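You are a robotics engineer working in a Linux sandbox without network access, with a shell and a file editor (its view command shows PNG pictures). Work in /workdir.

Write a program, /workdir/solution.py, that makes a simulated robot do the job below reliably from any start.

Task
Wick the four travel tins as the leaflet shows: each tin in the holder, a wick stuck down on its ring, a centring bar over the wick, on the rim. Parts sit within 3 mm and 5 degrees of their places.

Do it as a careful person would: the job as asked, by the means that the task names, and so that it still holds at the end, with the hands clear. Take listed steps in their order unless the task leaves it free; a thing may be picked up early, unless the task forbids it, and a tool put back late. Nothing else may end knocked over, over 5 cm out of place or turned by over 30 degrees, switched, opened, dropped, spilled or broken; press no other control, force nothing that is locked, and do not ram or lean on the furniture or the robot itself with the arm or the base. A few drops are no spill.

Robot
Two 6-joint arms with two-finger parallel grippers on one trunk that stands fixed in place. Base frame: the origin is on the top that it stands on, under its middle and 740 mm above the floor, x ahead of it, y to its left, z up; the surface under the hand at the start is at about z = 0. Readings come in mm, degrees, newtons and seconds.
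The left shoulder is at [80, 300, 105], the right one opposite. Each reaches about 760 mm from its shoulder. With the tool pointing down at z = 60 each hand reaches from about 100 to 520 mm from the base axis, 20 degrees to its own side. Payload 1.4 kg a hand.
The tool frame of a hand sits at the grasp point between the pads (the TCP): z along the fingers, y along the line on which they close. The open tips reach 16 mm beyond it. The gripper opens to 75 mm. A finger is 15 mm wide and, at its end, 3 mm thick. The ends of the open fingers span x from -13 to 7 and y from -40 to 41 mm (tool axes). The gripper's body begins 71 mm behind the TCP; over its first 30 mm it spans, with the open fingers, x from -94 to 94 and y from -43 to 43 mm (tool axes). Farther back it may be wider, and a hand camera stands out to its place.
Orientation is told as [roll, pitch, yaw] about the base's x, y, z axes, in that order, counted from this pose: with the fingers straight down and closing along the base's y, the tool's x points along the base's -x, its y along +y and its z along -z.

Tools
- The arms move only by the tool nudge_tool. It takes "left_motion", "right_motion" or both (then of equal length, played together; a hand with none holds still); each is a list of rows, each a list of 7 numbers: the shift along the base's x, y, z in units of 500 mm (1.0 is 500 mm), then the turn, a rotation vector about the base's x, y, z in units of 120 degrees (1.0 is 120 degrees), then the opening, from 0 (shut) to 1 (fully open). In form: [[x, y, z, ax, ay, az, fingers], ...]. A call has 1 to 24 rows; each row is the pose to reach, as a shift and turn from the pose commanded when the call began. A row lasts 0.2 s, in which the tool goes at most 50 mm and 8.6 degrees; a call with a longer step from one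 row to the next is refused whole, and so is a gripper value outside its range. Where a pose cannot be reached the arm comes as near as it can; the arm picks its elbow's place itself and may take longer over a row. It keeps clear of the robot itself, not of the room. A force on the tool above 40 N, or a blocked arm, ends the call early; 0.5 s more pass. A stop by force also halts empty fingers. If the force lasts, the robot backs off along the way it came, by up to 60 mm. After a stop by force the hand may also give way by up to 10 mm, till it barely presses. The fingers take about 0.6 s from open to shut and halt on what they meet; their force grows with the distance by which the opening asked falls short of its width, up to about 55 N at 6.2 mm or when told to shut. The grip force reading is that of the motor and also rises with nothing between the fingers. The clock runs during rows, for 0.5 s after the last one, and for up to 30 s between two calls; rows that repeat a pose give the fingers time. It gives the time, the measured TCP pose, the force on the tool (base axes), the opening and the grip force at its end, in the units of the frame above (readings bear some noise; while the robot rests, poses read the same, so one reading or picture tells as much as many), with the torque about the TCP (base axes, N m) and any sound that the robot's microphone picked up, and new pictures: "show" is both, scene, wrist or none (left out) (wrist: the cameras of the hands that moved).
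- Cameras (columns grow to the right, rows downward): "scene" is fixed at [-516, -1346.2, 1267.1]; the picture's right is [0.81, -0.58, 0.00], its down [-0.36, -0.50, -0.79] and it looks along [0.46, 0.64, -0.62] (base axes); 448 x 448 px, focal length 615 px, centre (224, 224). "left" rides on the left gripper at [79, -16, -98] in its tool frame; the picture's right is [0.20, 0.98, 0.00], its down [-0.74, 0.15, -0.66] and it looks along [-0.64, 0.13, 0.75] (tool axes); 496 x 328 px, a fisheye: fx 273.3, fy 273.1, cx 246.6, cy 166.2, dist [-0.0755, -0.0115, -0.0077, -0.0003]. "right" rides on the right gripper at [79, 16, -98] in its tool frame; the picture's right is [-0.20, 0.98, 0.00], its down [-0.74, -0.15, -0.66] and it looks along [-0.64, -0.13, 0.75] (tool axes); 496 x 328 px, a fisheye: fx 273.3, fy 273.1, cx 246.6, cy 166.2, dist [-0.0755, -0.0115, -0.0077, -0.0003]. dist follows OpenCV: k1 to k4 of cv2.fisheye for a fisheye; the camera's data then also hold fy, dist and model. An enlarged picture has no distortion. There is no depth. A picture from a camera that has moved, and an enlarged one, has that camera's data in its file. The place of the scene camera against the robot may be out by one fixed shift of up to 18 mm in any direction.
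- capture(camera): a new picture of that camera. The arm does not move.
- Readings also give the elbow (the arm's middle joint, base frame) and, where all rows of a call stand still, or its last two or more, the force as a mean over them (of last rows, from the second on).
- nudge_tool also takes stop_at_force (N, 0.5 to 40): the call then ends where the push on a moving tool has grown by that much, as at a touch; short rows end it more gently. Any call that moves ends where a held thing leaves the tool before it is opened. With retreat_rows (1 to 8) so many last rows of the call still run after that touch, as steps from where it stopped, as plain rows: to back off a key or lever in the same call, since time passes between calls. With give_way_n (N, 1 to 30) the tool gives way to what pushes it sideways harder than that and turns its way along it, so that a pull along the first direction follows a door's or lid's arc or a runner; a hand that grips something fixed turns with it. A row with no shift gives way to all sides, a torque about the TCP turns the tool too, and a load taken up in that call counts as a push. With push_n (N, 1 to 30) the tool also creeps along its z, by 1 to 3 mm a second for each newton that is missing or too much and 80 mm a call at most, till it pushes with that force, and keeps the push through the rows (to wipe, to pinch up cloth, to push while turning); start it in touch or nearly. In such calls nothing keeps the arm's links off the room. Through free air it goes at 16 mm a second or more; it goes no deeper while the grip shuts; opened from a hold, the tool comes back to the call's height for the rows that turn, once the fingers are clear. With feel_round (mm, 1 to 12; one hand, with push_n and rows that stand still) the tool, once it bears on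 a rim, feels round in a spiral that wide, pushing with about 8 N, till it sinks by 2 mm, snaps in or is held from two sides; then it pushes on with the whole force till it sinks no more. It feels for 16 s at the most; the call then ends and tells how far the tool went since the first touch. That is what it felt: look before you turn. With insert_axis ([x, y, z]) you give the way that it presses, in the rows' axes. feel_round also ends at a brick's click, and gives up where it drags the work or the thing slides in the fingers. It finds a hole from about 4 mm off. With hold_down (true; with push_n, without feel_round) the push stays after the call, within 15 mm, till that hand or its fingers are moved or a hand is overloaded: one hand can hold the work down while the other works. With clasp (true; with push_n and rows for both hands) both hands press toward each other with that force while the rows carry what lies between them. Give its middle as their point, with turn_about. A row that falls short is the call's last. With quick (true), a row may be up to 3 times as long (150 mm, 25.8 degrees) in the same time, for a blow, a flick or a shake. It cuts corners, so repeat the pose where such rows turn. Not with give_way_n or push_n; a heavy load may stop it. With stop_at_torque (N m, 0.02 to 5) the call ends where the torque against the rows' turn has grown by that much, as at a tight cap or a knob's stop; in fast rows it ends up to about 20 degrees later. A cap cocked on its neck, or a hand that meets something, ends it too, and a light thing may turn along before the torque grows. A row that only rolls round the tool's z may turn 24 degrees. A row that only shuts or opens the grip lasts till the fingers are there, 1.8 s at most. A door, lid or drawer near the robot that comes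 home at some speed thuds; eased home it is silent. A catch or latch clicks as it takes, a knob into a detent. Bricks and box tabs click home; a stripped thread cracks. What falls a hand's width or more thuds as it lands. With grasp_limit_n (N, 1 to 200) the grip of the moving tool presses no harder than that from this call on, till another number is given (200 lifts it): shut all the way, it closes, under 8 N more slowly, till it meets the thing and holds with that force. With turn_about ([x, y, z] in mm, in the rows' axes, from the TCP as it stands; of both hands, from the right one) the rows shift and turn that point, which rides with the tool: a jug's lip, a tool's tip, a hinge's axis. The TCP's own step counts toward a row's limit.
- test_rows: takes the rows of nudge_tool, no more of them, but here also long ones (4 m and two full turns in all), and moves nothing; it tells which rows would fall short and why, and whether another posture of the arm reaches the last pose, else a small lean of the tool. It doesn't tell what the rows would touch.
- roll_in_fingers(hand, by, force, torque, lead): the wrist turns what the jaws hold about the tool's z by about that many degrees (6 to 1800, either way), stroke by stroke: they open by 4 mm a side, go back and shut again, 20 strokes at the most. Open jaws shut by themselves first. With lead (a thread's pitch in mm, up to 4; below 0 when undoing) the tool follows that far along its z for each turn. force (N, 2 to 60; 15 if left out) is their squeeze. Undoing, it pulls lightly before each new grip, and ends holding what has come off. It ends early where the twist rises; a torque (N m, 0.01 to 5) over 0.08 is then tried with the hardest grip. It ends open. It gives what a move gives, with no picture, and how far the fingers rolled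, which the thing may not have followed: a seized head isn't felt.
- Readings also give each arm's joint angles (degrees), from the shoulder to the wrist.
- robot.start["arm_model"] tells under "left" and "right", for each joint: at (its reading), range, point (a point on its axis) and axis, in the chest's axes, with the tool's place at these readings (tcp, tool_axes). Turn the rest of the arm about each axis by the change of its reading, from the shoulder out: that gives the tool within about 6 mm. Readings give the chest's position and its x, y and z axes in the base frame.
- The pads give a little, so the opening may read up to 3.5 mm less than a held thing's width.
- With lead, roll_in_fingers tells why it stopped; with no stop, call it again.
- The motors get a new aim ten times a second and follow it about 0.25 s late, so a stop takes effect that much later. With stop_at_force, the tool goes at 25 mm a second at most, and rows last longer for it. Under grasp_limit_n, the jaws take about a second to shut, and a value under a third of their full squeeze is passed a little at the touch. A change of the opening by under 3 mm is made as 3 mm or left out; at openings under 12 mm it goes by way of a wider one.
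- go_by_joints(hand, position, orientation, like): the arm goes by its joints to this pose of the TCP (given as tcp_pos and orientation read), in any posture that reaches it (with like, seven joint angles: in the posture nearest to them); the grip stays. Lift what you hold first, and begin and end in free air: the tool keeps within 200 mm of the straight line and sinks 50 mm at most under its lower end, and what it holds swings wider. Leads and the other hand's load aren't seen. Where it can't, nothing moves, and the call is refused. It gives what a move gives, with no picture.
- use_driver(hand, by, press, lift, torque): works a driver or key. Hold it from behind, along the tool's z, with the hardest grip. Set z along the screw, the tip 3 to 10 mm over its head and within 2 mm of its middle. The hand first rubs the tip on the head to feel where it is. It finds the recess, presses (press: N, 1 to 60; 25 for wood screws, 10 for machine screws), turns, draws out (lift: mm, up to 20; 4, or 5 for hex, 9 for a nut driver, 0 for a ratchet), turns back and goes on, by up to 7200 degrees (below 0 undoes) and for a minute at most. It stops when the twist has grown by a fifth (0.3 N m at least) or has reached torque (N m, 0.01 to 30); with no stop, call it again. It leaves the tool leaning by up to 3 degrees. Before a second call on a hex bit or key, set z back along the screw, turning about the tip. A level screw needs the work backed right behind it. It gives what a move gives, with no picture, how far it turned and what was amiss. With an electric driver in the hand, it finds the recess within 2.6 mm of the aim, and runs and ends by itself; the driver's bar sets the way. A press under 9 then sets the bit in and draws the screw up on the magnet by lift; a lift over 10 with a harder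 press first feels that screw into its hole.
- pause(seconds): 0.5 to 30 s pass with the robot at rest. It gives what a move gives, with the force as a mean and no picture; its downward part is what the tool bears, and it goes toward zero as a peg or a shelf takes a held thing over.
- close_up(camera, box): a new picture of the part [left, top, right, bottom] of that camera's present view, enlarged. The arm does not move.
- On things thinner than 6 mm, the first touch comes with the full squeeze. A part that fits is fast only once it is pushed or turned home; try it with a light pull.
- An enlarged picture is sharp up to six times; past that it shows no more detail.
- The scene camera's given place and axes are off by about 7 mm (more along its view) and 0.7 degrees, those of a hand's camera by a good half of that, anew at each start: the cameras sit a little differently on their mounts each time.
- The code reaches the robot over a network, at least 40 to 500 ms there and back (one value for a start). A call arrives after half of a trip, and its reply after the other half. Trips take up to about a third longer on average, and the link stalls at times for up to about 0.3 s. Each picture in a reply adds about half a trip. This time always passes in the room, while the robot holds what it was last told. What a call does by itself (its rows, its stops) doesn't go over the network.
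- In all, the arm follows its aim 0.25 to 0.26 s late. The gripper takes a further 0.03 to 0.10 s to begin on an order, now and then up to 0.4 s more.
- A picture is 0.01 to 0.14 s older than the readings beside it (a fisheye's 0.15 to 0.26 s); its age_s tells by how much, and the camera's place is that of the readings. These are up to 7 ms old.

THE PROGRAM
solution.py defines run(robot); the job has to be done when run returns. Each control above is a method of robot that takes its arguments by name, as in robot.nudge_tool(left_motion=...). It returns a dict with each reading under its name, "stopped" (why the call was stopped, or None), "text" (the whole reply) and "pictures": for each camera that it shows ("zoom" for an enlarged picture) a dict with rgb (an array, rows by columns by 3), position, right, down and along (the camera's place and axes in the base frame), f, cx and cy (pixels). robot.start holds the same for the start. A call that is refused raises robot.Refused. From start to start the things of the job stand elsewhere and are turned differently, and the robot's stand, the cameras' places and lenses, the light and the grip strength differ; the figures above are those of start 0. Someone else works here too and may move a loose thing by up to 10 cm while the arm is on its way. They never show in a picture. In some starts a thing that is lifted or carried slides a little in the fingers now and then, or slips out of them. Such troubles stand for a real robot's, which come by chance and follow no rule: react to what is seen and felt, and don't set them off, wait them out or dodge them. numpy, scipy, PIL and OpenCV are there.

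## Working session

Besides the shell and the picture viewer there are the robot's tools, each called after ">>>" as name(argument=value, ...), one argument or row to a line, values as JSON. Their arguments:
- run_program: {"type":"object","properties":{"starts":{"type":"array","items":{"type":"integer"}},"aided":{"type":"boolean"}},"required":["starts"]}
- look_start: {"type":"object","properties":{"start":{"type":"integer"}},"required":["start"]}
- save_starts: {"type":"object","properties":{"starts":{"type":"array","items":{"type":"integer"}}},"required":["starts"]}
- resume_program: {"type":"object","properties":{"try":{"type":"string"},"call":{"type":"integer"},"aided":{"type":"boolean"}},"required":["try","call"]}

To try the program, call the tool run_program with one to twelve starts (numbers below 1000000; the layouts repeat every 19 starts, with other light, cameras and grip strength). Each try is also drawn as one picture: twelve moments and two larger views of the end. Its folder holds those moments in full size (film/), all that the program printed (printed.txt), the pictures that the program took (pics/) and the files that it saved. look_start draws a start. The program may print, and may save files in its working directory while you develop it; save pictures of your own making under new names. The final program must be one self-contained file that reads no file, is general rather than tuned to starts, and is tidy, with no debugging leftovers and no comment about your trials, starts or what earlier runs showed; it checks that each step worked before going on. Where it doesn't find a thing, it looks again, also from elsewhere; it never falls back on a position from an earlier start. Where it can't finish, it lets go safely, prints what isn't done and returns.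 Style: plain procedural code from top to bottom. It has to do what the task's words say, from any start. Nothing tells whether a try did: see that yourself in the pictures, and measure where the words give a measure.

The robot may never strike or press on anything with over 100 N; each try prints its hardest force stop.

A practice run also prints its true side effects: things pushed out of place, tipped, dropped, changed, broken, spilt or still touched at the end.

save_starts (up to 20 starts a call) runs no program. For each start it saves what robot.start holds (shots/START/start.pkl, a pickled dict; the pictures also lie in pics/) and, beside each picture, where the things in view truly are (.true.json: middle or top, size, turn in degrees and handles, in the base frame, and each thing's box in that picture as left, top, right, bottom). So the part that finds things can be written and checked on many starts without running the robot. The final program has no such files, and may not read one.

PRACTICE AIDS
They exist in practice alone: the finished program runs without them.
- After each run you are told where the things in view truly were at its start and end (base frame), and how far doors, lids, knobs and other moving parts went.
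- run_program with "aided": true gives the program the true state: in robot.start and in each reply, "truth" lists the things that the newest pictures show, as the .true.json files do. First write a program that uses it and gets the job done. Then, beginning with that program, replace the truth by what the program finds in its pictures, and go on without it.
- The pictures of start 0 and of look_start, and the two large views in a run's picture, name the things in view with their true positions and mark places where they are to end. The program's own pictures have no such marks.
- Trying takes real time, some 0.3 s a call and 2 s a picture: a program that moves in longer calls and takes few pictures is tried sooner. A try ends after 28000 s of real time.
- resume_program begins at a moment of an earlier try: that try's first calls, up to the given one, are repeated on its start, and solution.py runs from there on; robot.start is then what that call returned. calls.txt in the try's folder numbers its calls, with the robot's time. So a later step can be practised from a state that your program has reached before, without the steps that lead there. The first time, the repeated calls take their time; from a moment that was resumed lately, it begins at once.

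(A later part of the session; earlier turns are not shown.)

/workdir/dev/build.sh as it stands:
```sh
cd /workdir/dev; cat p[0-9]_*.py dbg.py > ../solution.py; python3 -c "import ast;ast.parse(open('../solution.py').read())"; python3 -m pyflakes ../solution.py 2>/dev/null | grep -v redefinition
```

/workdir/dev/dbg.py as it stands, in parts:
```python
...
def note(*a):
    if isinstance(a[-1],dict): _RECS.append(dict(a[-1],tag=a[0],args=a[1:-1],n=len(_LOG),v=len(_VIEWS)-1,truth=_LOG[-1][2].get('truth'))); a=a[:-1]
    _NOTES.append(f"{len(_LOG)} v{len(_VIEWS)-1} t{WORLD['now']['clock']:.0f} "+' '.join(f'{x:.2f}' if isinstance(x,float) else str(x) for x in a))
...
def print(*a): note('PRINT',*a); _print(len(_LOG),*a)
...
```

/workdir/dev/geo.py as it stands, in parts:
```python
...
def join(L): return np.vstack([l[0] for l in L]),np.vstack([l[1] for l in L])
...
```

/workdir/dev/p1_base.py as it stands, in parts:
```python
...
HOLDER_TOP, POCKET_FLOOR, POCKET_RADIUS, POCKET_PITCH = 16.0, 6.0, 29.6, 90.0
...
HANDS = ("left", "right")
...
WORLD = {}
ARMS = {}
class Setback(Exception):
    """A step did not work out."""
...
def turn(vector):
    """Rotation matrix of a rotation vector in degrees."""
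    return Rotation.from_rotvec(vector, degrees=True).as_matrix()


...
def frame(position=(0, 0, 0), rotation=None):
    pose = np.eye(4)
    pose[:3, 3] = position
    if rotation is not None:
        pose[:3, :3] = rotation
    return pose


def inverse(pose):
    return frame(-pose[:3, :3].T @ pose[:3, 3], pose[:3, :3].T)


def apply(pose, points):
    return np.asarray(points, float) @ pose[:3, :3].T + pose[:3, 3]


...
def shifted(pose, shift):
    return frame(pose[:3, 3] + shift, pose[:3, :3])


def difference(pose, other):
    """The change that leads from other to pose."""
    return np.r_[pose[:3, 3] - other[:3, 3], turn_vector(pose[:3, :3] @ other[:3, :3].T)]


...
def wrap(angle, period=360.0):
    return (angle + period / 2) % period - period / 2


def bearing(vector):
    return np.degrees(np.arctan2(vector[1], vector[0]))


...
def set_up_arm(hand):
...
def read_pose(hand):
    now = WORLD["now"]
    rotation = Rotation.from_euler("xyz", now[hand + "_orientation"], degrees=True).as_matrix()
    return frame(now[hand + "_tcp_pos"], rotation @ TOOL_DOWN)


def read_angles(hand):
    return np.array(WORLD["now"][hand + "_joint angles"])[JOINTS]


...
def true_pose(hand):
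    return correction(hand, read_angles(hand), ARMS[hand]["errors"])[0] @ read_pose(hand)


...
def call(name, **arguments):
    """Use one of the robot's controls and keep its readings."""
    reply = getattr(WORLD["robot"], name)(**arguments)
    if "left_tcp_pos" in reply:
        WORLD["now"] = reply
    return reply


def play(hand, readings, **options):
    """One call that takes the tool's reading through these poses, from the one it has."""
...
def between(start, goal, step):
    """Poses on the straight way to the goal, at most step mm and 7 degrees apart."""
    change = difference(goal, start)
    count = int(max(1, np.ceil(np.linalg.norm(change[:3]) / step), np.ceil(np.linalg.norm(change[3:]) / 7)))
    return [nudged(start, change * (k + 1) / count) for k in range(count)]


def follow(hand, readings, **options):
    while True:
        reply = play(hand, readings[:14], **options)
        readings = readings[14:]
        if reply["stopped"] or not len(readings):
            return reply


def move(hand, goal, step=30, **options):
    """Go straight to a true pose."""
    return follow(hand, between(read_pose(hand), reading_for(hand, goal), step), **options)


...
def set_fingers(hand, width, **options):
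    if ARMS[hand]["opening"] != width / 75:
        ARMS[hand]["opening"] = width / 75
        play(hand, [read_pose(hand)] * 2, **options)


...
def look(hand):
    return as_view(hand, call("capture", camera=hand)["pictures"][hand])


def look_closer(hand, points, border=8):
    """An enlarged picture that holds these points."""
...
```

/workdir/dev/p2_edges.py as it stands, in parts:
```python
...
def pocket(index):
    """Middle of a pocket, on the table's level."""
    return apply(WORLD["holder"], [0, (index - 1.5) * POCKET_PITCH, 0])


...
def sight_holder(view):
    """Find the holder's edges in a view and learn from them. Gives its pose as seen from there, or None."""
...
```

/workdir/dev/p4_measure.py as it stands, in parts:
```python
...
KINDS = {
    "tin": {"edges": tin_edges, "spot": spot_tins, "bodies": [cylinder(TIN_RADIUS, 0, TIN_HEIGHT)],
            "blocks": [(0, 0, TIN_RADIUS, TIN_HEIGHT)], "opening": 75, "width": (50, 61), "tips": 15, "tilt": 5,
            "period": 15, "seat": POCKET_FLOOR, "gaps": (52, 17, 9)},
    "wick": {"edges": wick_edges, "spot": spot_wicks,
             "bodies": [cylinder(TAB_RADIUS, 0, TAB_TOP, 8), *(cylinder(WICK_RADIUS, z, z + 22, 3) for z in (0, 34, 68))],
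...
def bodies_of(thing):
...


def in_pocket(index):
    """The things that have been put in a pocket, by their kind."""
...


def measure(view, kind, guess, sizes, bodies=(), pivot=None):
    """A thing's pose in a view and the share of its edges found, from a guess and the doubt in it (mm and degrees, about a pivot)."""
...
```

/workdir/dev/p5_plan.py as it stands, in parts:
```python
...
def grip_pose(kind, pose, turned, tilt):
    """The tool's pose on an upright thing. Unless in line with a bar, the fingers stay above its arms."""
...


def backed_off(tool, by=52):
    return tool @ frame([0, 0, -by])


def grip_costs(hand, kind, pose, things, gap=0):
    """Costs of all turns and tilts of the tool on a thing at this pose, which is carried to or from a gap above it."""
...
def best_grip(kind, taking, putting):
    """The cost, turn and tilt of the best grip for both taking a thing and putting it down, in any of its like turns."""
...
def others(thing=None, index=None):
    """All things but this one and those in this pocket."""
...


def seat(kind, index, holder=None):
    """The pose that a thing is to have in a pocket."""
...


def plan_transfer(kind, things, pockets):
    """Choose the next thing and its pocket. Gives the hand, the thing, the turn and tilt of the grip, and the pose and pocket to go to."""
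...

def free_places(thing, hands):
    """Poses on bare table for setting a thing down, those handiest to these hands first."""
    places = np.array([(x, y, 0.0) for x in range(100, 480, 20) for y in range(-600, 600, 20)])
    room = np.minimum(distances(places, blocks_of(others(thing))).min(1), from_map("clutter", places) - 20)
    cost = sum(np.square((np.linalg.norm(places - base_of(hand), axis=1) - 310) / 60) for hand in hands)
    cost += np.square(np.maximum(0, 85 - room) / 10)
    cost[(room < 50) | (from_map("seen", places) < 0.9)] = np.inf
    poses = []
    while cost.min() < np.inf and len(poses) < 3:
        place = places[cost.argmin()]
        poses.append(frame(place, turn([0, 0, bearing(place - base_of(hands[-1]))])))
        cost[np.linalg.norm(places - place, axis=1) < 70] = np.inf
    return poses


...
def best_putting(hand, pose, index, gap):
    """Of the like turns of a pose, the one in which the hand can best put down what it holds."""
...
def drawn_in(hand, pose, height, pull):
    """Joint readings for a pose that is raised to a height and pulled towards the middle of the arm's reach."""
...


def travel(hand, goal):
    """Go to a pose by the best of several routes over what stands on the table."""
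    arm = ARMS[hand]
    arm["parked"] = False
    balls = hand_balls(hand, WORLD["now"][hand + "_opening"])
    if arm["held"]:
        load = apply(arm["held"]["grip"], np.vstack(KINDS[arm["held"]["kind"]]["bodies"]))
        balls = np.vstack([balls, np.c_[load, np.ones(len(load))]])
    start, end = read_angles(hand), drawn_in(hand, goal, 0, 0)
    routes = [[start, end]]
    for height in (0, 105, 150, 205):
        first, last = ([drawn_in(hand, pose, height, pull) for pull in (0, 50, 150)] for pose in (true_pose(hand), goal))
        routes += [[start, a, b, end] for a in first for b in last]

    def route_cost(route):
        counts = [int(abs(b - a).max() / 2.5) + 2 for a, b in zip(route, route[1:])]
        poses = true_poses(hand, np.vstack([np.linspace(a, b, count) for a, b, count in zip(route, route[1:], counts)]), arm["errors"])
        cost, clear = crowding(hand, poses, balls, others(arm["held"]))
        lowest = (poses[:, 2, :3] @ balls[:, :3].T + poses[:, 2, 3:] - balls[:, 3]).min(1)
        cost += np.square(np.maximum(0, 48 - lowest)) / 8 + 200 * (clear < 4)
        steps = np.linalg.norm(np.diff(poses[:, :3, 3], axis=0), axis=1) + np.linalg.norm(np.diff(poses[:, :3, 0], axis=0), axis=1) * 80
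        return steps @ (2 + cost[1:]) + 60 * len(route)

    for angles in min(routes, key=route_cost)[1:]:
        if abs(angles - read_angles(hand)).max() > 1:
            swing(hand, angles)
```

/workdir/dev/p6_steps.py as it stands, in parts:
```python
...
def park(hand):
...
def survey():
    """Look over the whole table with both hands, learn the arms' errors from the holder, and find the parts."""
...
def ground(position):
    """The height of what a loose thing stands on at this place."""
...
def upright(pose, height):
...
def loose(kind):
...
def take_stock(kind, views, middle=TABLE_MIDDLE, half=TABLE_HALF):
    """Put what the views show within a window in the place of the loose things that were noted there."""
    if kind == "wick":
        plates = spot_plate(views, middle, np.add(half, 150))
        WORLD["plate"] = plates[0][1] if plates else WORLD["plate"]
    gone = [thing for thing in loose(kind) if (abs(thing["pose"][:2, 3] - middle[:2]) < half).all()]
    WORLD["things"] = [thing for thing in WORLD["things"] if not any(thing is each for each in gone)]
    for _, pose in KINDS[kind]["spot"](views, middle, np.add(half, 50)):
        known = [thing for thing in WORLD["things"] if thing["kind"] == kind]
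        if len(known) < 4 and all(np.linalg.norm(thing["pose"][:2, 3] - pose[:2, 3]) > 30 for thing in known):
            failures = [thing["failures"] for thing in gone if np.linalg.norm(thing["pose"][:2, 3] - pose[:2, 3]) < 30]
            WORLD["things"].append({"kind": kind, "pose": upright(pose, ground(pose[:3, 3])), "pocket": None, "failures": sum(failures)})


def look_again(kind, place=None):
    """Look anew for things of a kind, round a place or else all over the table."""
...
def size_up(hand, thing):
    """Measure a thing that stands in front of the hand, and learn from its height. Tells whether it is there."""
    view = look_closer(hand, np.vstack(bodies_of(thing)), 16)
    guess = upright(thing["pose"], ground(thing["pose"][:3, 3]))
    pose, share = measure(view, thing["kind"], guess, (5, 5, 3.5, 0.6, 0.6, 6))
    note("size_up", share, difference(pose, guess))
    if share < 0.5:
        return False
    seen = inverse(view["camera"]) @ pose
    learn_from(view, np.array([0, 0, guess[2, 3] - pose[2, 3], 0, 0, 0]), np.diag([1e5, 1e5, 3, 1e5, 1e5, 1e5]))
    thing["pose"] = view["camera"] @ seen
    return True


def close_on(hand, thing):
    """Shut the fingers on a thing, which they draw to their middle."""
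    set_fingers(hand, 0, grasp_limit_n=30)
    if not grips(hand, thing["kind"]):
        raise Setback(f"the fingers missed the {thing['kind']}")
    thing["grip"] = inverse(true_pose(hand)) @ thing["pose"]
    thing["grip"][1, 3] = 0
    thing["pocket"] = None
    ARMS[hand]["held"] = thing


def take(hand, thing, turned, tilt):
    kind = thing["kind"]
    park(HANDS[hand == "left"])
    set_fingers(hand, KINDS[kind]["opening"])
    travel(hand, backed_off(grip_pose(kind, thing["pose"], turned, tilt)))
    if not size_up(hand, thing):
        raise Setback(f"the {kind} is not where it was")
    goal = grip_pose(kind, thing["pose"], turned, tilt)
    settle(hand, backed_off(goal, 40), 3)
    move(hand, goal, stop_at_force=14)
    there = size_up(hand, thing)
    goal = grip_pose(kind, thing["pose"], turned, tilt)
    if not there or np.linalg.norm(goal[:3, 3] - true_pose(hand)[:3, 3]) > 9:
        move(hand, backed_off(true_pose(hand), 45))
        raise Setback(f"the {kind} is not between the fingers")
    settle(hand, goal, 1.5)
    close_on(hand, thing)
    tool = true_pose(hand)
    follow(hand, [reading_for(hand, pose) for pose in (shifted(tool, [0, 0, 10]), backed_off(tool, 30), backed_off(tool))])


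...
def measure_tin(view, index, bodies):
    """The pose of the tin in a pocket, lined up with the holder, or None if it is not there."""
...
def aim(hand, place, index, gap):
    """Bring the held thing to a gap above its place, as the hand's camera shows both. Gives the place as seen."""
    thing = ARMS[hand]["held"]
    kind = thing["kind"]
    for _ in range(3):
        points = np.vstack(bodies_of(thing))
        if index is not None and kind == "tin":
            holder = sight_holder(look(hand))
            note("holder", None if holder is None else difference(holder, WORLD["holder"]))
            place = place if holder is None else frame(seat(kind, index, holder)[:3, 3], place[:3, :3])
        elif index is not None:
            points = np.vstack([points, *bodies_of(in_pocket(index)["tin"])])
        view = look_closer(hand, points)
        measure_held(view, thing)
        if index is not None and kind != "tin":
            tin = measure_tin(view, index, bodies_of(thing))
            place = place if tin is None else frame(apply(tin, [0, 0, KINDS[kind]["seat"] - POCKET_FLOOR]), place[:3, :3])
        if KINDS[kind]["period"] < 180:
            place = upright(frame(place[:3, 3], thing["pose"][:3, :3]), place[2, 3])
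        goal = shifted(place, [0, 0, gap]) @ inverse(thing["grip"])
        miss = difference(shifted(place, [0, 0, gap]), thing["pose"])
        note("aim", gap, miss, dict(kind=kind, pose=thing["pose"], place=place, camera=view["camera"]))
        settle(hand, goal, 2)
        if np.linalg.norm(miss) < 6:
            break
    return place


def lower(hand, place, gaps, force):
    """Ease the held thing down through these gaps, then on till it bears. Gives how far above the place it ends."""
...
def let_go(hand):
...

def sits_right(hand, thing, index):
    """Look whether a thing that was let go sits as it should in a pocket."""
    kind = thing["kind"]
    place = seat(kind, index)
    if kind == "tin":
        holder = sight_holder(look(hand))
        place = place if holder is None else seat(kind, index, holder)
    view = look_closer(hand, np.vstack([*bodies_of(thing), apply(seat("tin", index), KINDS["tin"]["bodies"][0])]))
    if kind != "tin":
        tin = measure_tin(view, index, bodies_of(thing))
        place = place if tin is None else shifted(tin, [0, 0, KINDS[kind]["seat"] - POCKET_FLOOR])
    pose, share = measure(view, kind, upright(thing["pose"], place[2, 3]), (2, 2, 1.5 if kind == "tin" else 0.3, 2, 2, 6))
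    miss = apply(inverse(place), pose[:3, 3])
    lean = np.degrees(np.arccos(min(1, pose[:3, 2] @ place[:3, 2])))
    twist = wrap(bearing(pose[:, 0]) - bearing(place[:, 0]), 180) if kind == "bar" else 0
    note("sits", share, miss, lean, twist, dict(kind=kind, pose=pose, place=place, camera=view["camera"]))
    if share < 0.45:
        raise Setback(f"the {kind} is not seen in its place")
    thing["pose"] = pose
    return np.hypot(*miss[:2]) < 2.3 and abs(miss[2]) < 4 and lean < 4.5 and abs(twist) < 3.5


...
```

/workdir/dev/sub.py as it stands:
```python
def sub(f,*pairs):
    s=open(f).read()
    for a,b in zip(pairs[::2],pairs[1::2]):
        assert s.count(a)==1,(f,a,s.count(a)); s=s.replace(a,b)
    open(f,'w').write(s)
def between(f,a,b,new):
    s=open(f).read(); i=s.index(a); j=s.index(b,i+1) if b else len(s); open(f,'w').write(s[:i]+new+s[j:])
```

```bash
cd /workdir/dev; mkdir -p v1; cp p*.py v1/; python3 - <<'E'
from sub import *
sub('p1_base.py','''    reply = getattr(WORLD["robot"], name)(**arguments)
''','''    robot = WORLD["robot"]
    try:
        reply = getattr(robot, name)(**arguments)
    except robot.Refused as refusal:
        raise Setback(f"{name} was refused ({refusal})") from refusal
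''')
sub('p5_plan.py','''def free_places(''','''def plan_mending(thing):
    """The plan for taking hold of a thing that sits wrongly in its pocket."""
    kind, index = thing["kind"], thing["pocket"]
    _, turned, tilt, hand = min((*best_grip(kind, *(grip_costs(hand, kind, pose, others(index=index))
                                                    for pose in (thing["pose"], seat(kind, index)))), hand) for hand in HANDS)
    return hand, thing, turned, tilt, seat(kind, index), index


def free_places(''')
f='p6_steps.py'
sub(f,'''            WORLD["things"].append({"kind": kind, "pose": upright(pose, ground(pose[:3, 3])), "pocket": None, "failures": sum(failures)})
''','''            level = ground(pose[:3, 3])
            WORLD["things"].append({"kind": kind, "pose": upright(pose, level), "level": level, "pocket": None, "failures": sum(failures)})
''','''upright(thing["pose"], ground(thing["pose"][:3, 3]))''','''upright(thing["pose"], thing["level"])''',
'''    thing["pocket"] = None
    ARMS[hand]["held"] = thing
''','''    thing.update(pocket=None, origin=upright(thing["pose"], thing["level"]))
    ARMS[hand]["held"] = thing
''','''    close_on(hand, thing)
    tool = true_pose(hand)
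    follow(''','''    close_on(hand, thing)


def lift(hand):
    tool = true_pose(hand)
    follow(''','''            tin = measure_tin(view, index, bodies_of(thing))
            place = place if tin is None else frame(apply(tin, [0, 0, KINDS[kind]["seat"] - POCKET_FLOOR]), place[:3, :3])
''','''            tin = measure_tin(view, index, bodies_of(thing))
            if tin is None:
                raise Setback(f"no tin is seen under the {kind}")
            place = frame(apply(tin, [0, 0, KINDS[kind]["seat"] - POCKET_FLOOR]), place[:3, :3])
''')
between(f,'def sits_right(',None,'''def stick_down(hand):
    """Press the held wick's tab on, till the force shows that it bears."""
    for _ in range(4):
        force = play(hand, [shifted(read_pose(hand), [0, 0, -2])] * 3)[hand + "_wrist_force"]
        note("stick", force)
        if force[2] > 7:
            return
    raise Setback("the wick does not bear on the tin's floor")


def inspect(hand, thing, index):
    """Look whether a thing is in a pocket in front of the hand. If it is, note it there, and whether it sits askew."""
    kind = thing["kind"]
    place = seat(kind, index)
    if kind == "tin":
        holder = sight_holder(look(hand))
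        place = place if holder is None else seat(kind, index, holder)
    near = np.linalg.norm(thing["pose"][:3, 3] - place[:3, 3]) < 8
    thing["pose"] = upright(thing["pose"] if near else place, place[2, 3])
    view = look_closer(hand, np.vstack([*bodies_of(thing), apply(seat("tin", index), KINDS["tin"]["bodies"][0])]))
    if kind != "tin":
        tin = measure_tin(view, index, bodies_of(thing))
        place = place if tin is None else shifted(tin, [0, 0, KINDS[kind]["seat"] - POCKET_FLOOR])
    for angle in range(0, KINDS[kind]["period"], 20):
        guess = upright(thing["pose"], place[2, 3]) @ frame(rotation=turn([0, 0, angle]))
        pose, share = measure(view, kind, guess, (2, 2, 1.5 if kind == "tin" else 0.3, 2, 2, 6))
        miss = apply(inverse(place), pose[:3, 3])
        lean = np.degrees(np.arccos(min(1, pose[:3, 2] @ place[:3, 2])))
        twist = wrap(bearing(pose[:, 0]) - bearing(place[:, 0]), 180) if kind == "bar" else 0
        note("sits", share, miss, lean, twist, dict(kind=kind, pose=pose, place=place, camera=view["camera"]))
        if share > 0.55:
            right = np.hypot(*miss[:2]) < 2.3 and abs(miss[2]) < 4 and lean < 4.5 and abs(twist) < 3.5
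            thing.update(pose=pose, pocket=index, level=KINDS[kind]["seat"], askew=not right, fast=False)
            return True
    thing["pocket"] = None
    return False


def bring_over(hand, index):
    """Carry the held thing to its pocket, and line it up high above its place."""
    thing = ARMS[hand]["held"]
    high = KINDS[thing["kind"]]["gaps"][0]
    place = best_putting(hand, seat(thing["kind"], index), index, high)
    travel(hand, shifted(place, [0, 0, high]) @ inverse(thing["grip"]))
    return aim(hand, place, index, high)


def put_in(hand, place, index):
    """Put the held thing in its place in a pocket, from above it."""
    thing = ARMS[hand]["held"]
    kind = thing["kind"]
    _, low, entry = KINDS[kind]["gaps"]
    for _ in range(4):
        move(hand, shifted(place, [0, 0, low]) @ inverse(thing["grip"]), stop_at_force=8)
        place = aim(hand, place, index, low)
        if lower(hand, place, range(low - 2, entry - 1, -2), 8) < 4:
            if kind == "wick":
                stick_down(hand)
            let_go(hand)
            if not inspect(hand, thing, index):
                raise Setback(f"the {kind} is not seen in its place")
            thing["fast"] = kind == "wick"
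            return
    raise Setback(f"the {kind} does not go into its place")


def put_down(hand, pose):
    """Set the held thing down at a pose outside the pockets."""
    thing = ARMS[hand]["held"]
    place = best_putting(hand, pose, None, 50)
    travel(hand, shifted(place, [0, 0, 50]) @ inverse(thing["grip"]))
    lower(hand, aim(hand, place, None, 12), [], 5)
    thing["level"] = pose[2, 3]
    let_go(hand)


def transfer(hand, thing, turned, tilt, pose, index):
    """Take a thing and put it in a pocket, or without one at a pose on the table."""
    inside = thing["pocket"] is not None
    take(hand, thing, turned, tilt)
    if inside:
        put_in(hand, best_putting(hand, pose, index, 0), index)
        return
    lift(hand)
    if index is None:
        put_down(hand, pose)
    else:
        put_in(hand, bring_over(hand, index), index)


# ---------------------------------------------------------------- the job

def free_hands():
    """Set down what is held, a wick where it came from, and draw the fingers back from the work."""
    for hand in HANDS:
        thing = ARMS[hand]["held"]
        if thing:
            kind = thing["kind"]
            rise = KINDS[kind]["seat"] + KINDS[kind]["gaps"][0] - thing["pose"][2, 3]
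            move(hand, shifted(true_pose(hand), [0, 0, max(rise, 0)]))
            put_down(hand, thing["origin"] if kind == "wick" else [*free_places(thing, [hand]), thing["origin"]][0])
        elif ARMS[hand]["opening"] == 0:
            set_fingers(hand, min(75, WORLD["now"][hand + "_opening"] + 30))
            move(hand, backed_off(true_pose(hand), 30))


def waiting(kind):
    """The pockets whose turn it is for this kind of thing."""
    before = list(KINDS)[:list(KINDS).index(kind)]
    return [index for index in range(4) if set(in_pocket(index)) == set(before)]


def find_again(thing):
    """Look for a thing that went astray, first in a pocket that it was over, then round about."""
    kind, place = thing["kind"], thing["pose"][:3, 3]
    for index in waiting(kind):
        if np.linalg.norm((pocket(index) - place)[:2]) < 45:
            hand, _, turned, tilt, pose, _ = plan_mending(dict(thing, pose=seat(kind, index), pocket=index))
            approach(hand, kind, pose, turned, tilt)
            if inspect(hand, thing, index):
                thing["askew"] |= kind == "wick"
                return
    look_again(kind, place)


def next_plan(kind):
    for thing in WORLD["things"]:
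        if thing["kind"] == kind and thing["pocket"] is not None and thing["askew"] and not thing["fast"] and thing["failures"] < 4:
            thing["failures"] += 1
            return plan_mending(thing)
    return plan_transfer(kind, loose(kind), waiting(kind)) if waiting(kind) and loose(kind) else None


def fill_pockets(kind):
    """Put a thing of this kind in each pocket that has had the kinds before it."""
    searches, thing, astray = 0, None, None
    for _ in range(24):
        try:
            free_hands()
            if astray:
                find_again(astray)
                astray = None
            plan = next_plan(kind)
            if plan:
                thing = plan[1]
                note("PLAN", kind, plan[0], thing["pose"][:2, 3], *plan[2:4], plan[4][:2, 3], plan[5])
                transfer(*plan)
            elif waiting(kind) and searches < 2:
                searches += 1
                look_again(kind)
            else:
                return
            thing = None
        except Setback as setback:
            print(f"Trying again: {setback}.")
            if thing:
                thing.update(pocket=None, failures=thing["failures"] + 1)
                astray = thing


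def withdraw():
    """Let go of whatever is held, and take the hands away."""
    for _ in range(3):
        try:
            free_hands()
            for hand in HANDS:
                park(hand)
            return
        except Setback as setback:
            print(f"Trying again: {setback}.")


def report():
    faults = []
    for index in range(4):
        things = in_pocket(index)
        faults += [f"pocket {index + 1} has no {kind}" for kind in KINDS if kind not in things]
        faults += [f"the {kind} in pocket {index + 1} may be off its place" for kind in things if things[kind]["askew"]]
    print("Not done: " + "; ".join(faults) + "." if faults else "All four tins are wicked.")


def run(robot):
    WORLD.update(robot=robot, now=robot.start, things=[], plate=frame([0, 0, -1000]))
    for hand in HANDS:
        set_up_arm(hand)
    for _ in range(3):
        try:
            survey()
            break
        except Setback as setback:
            print(f"Trying again: {setback}.")
    else:
        print("Not done: the holder was not found, and nothing was moved.")
        return
    note("STOCK", [len(loose(kind)) for kind in KINDS])
    for kind in KINDS:
        fill_pockets(kind)
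    withdraw()
    report()
''')
sub(f,'''def take(hand, thing, turned, tilt):
    kind = thing["kind"]
    park(HANDS[hand == "left"])
    set_fingers(hand, KINDS[kind]["opening"])
    travel(hand, backed_off(grip_pose(kind, thing["pose"], turned, tilt)))
''','''def approach(hand, kind, pose, turned, tilt):
    """Bring the open hand over a thing's place, with the other hand out of the way."""
    park(HANDS[hand == "left"])
    set_fingers(hand, KINDS[kind]["opening"])
    travel(hand, backed_off(grip_pose(kind, pose, turned, tilt)))


def take(hand, thing, turned, tilt):
    kind = thing["kind"]
    approach(hand, kind, thing["pose"], turned, tilt)
''')
sub('p5_plan.py','''    start, end = read_angles(hand), drawn_in(hand, goal, 0, 0)
''','''    start, end = read_angles(hand), drawn_in(hand, goal, 0, 0)
    if np.linalg.norm(difference(goal, true_pose(hand))) < 12:
        return
''')
E
sh build.sh; grep -n "pocket(" p*.py | grep -v in_pocket
```

```text
p2_edges.py:147:def pocket(index):
p6_steps.py:354:        if np.linalg.norm((pocket(index) - place)[:2]) < 45:
```

```bash
cd /workdir/dev; python3 - <<'E'
from sub import *
sub('p5_plan.py','''    if np.linalg.norm(difference(goal, true_pose(hand))) < 12:
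        return
''','')
f='p6_steps.py'
sub(f,'''            WORLD["things"].append({"kind": kind, "pose": upright(pose, level), "level": level, "pocket": None, "failures": sum(failures)})
''','''            WORLD["things"].append({"kind": kind, "pose": upright(pose, level), "level": level, "pocket": None,
                                    "astray": False, "failures": sum(failures)})
''','''            if tin is None:
                raise Setback(f"no tin is seen under the {kind}")
            place = frame(apply(tin, [0, 0, KINDS[kind]["seat"] - POCKET_FLOOR]), place[:3, :3])
''','''            if tin is not None:
                place = frame(apply(tin, [0, 0, KINDS[kind]["seat"] - POCKET_FLOOR]), place[:3, :3])
            elif gap == KINDS[kind]["gaps"][0]:
                in_pocket(index)["tin"].update(pocket=None, astray=True)
                raise Setback(f"no tin is seen under the {kind}")
''','''    """Press the held wick's tab on, till the force shows that it bears."""''','''    """Press the held wick's tab on. Tells whether the force showed that it bears."""''',
'''        if force[2] > 7:
            return
    raise Setback("the wick does not bear on the tin's floor")
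''','''        if force[2] > 7:
            return True
    return False
''','''entry - 1, -2), 8) < 4:
            if kind == "wick":
                stick_down(hand)
''','''entry - 1, -2), 8) < 4 or kind == "wick":
            stuck = kind == "wick" and stick_down(hand)
''','''            thing["fast"] = kind == "wick"
''','''            thing["stuck"] = stuck
''','askew=not right, fast=False)','askew=not right, stuck=False)')
between(f,'def waiting(','def withdraw(','''def waiting(kind):
    """The pockets whose turn it is for this kind of thing."""
    before = list(KINDS)[:list(KINDS).index(kind)]
    return [index for index in range(4) if kind not in in_pocket(index) and all(each in in_pocket(index) for each in before)]


def find_again(thing):
    """Look for a thing that went astray, first in a pocket that it was over, then round about."""
    kind, place = thing["kind"], thing["pose"][:3, 3]
    thing.update(pocket=None, astray=False, failures=thing["failures"] + 1)
    for index in waiting(kind):
        if np.linalg.norm((pocket(index) - place)[:2]) < 45:
            hand, _, turned, tilt, pose, _ = plan_mending(dict(thing, pose=seat(kind, index), pocket=index))
            approach(hand, kind, pose, turned, tilt)
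            if inspect(hand, thing, index):
                return
    look_again(kind, place)


def needs_mending(thing):
    if thing["pocket"] is None or thing["failures"] > 4:
        return False
    return not thing["stuck"] if thing["kind"] == "wick" else thing["askew"]


def next_plan(kind):
    for thing in WORLD["things"]:
        if thing["kind"] == kind and needs_mending(thing):
            thing["failures"] += 1
            return plan_mending(thing)
    return plan_transfer(kind, loose(kind), waiting(kind)) if waiting(kind) and loose(kind) else None


def next_step(searches):
    """Do what comes next in the leaflet's order, or look for its parts. Tells whether there was anything to do."""
    free_hands()
    for thing in [thing for thing in WORLD["things"] if thing["astray"]]:
        find_again(thing)
    for kind in KINDS:
        plan = next_plan(kind)
        if plan:
            note("PLAN", kind, plan[0], plan[1]["pose"][:2, 3], *plan[2:4], plan[4][:2, 3], plan[5])
            transfer(*plan)
            return True
        if waiting(kind) and searches[kind] < 2:
            searches[kind] += 1
            look_again(kind)
            return True
    return False


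''')
sub(f,'''    take(hand, thing, turned, tilt)
    if inside:
        put_in(hand, best_putting(hand, pose, index, 0), index)
        return
    lift(hand)
    if index is None:
        put_down(hand, pose)
    else:
        put_in(hand, bring_over(hand, index), index)
''','''    thing["astray"] = True
    take(hand, thing, turned, tilt)
    if not inside:
        lift(hand)
    if index is None:
        put_down(hand, pose)
    else:
        put_in(hand, best_putting(hand, pose, index, 0) if inside else bring_over(hand, index), index)
    thing["astray"] = False
''','''    for kind in KINDS:
        fill_pockets(kind)
''','''    searches = dict.fromkeys(KINDS, 0)
    for _ in range(50):
        try:
            if not next_step(searches):
                break
        except Setback as setback:
            print(f"Trying again: {setback}.")
''','''        faults += [f"the {kind} in pocket {index + 1} may be off its place" for kind in things if things[kind]["askew"]]
''','''        faults += [f"the {kind} in pocket {index + 1} may be off its place" for kind in things if things[kind]["askew"]]
        if "wick" in things and not things["wick"]["stuck"]:
            faults.append(f"the wick in pocket {index + 1} may not be stuck down")
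''')
E
sh build.sh; sed -n '/^def inspect/,$p' p6_steps.py | head -5
```

```text
def inspect(hand, thing, index):
    """Look whether a thing is in a pocket in front of the hand. If it is, note it there, and whether it sits askew."""
    kind = thing["kind"]
    place = seat(kind, index)
    if kind == "tin":
```

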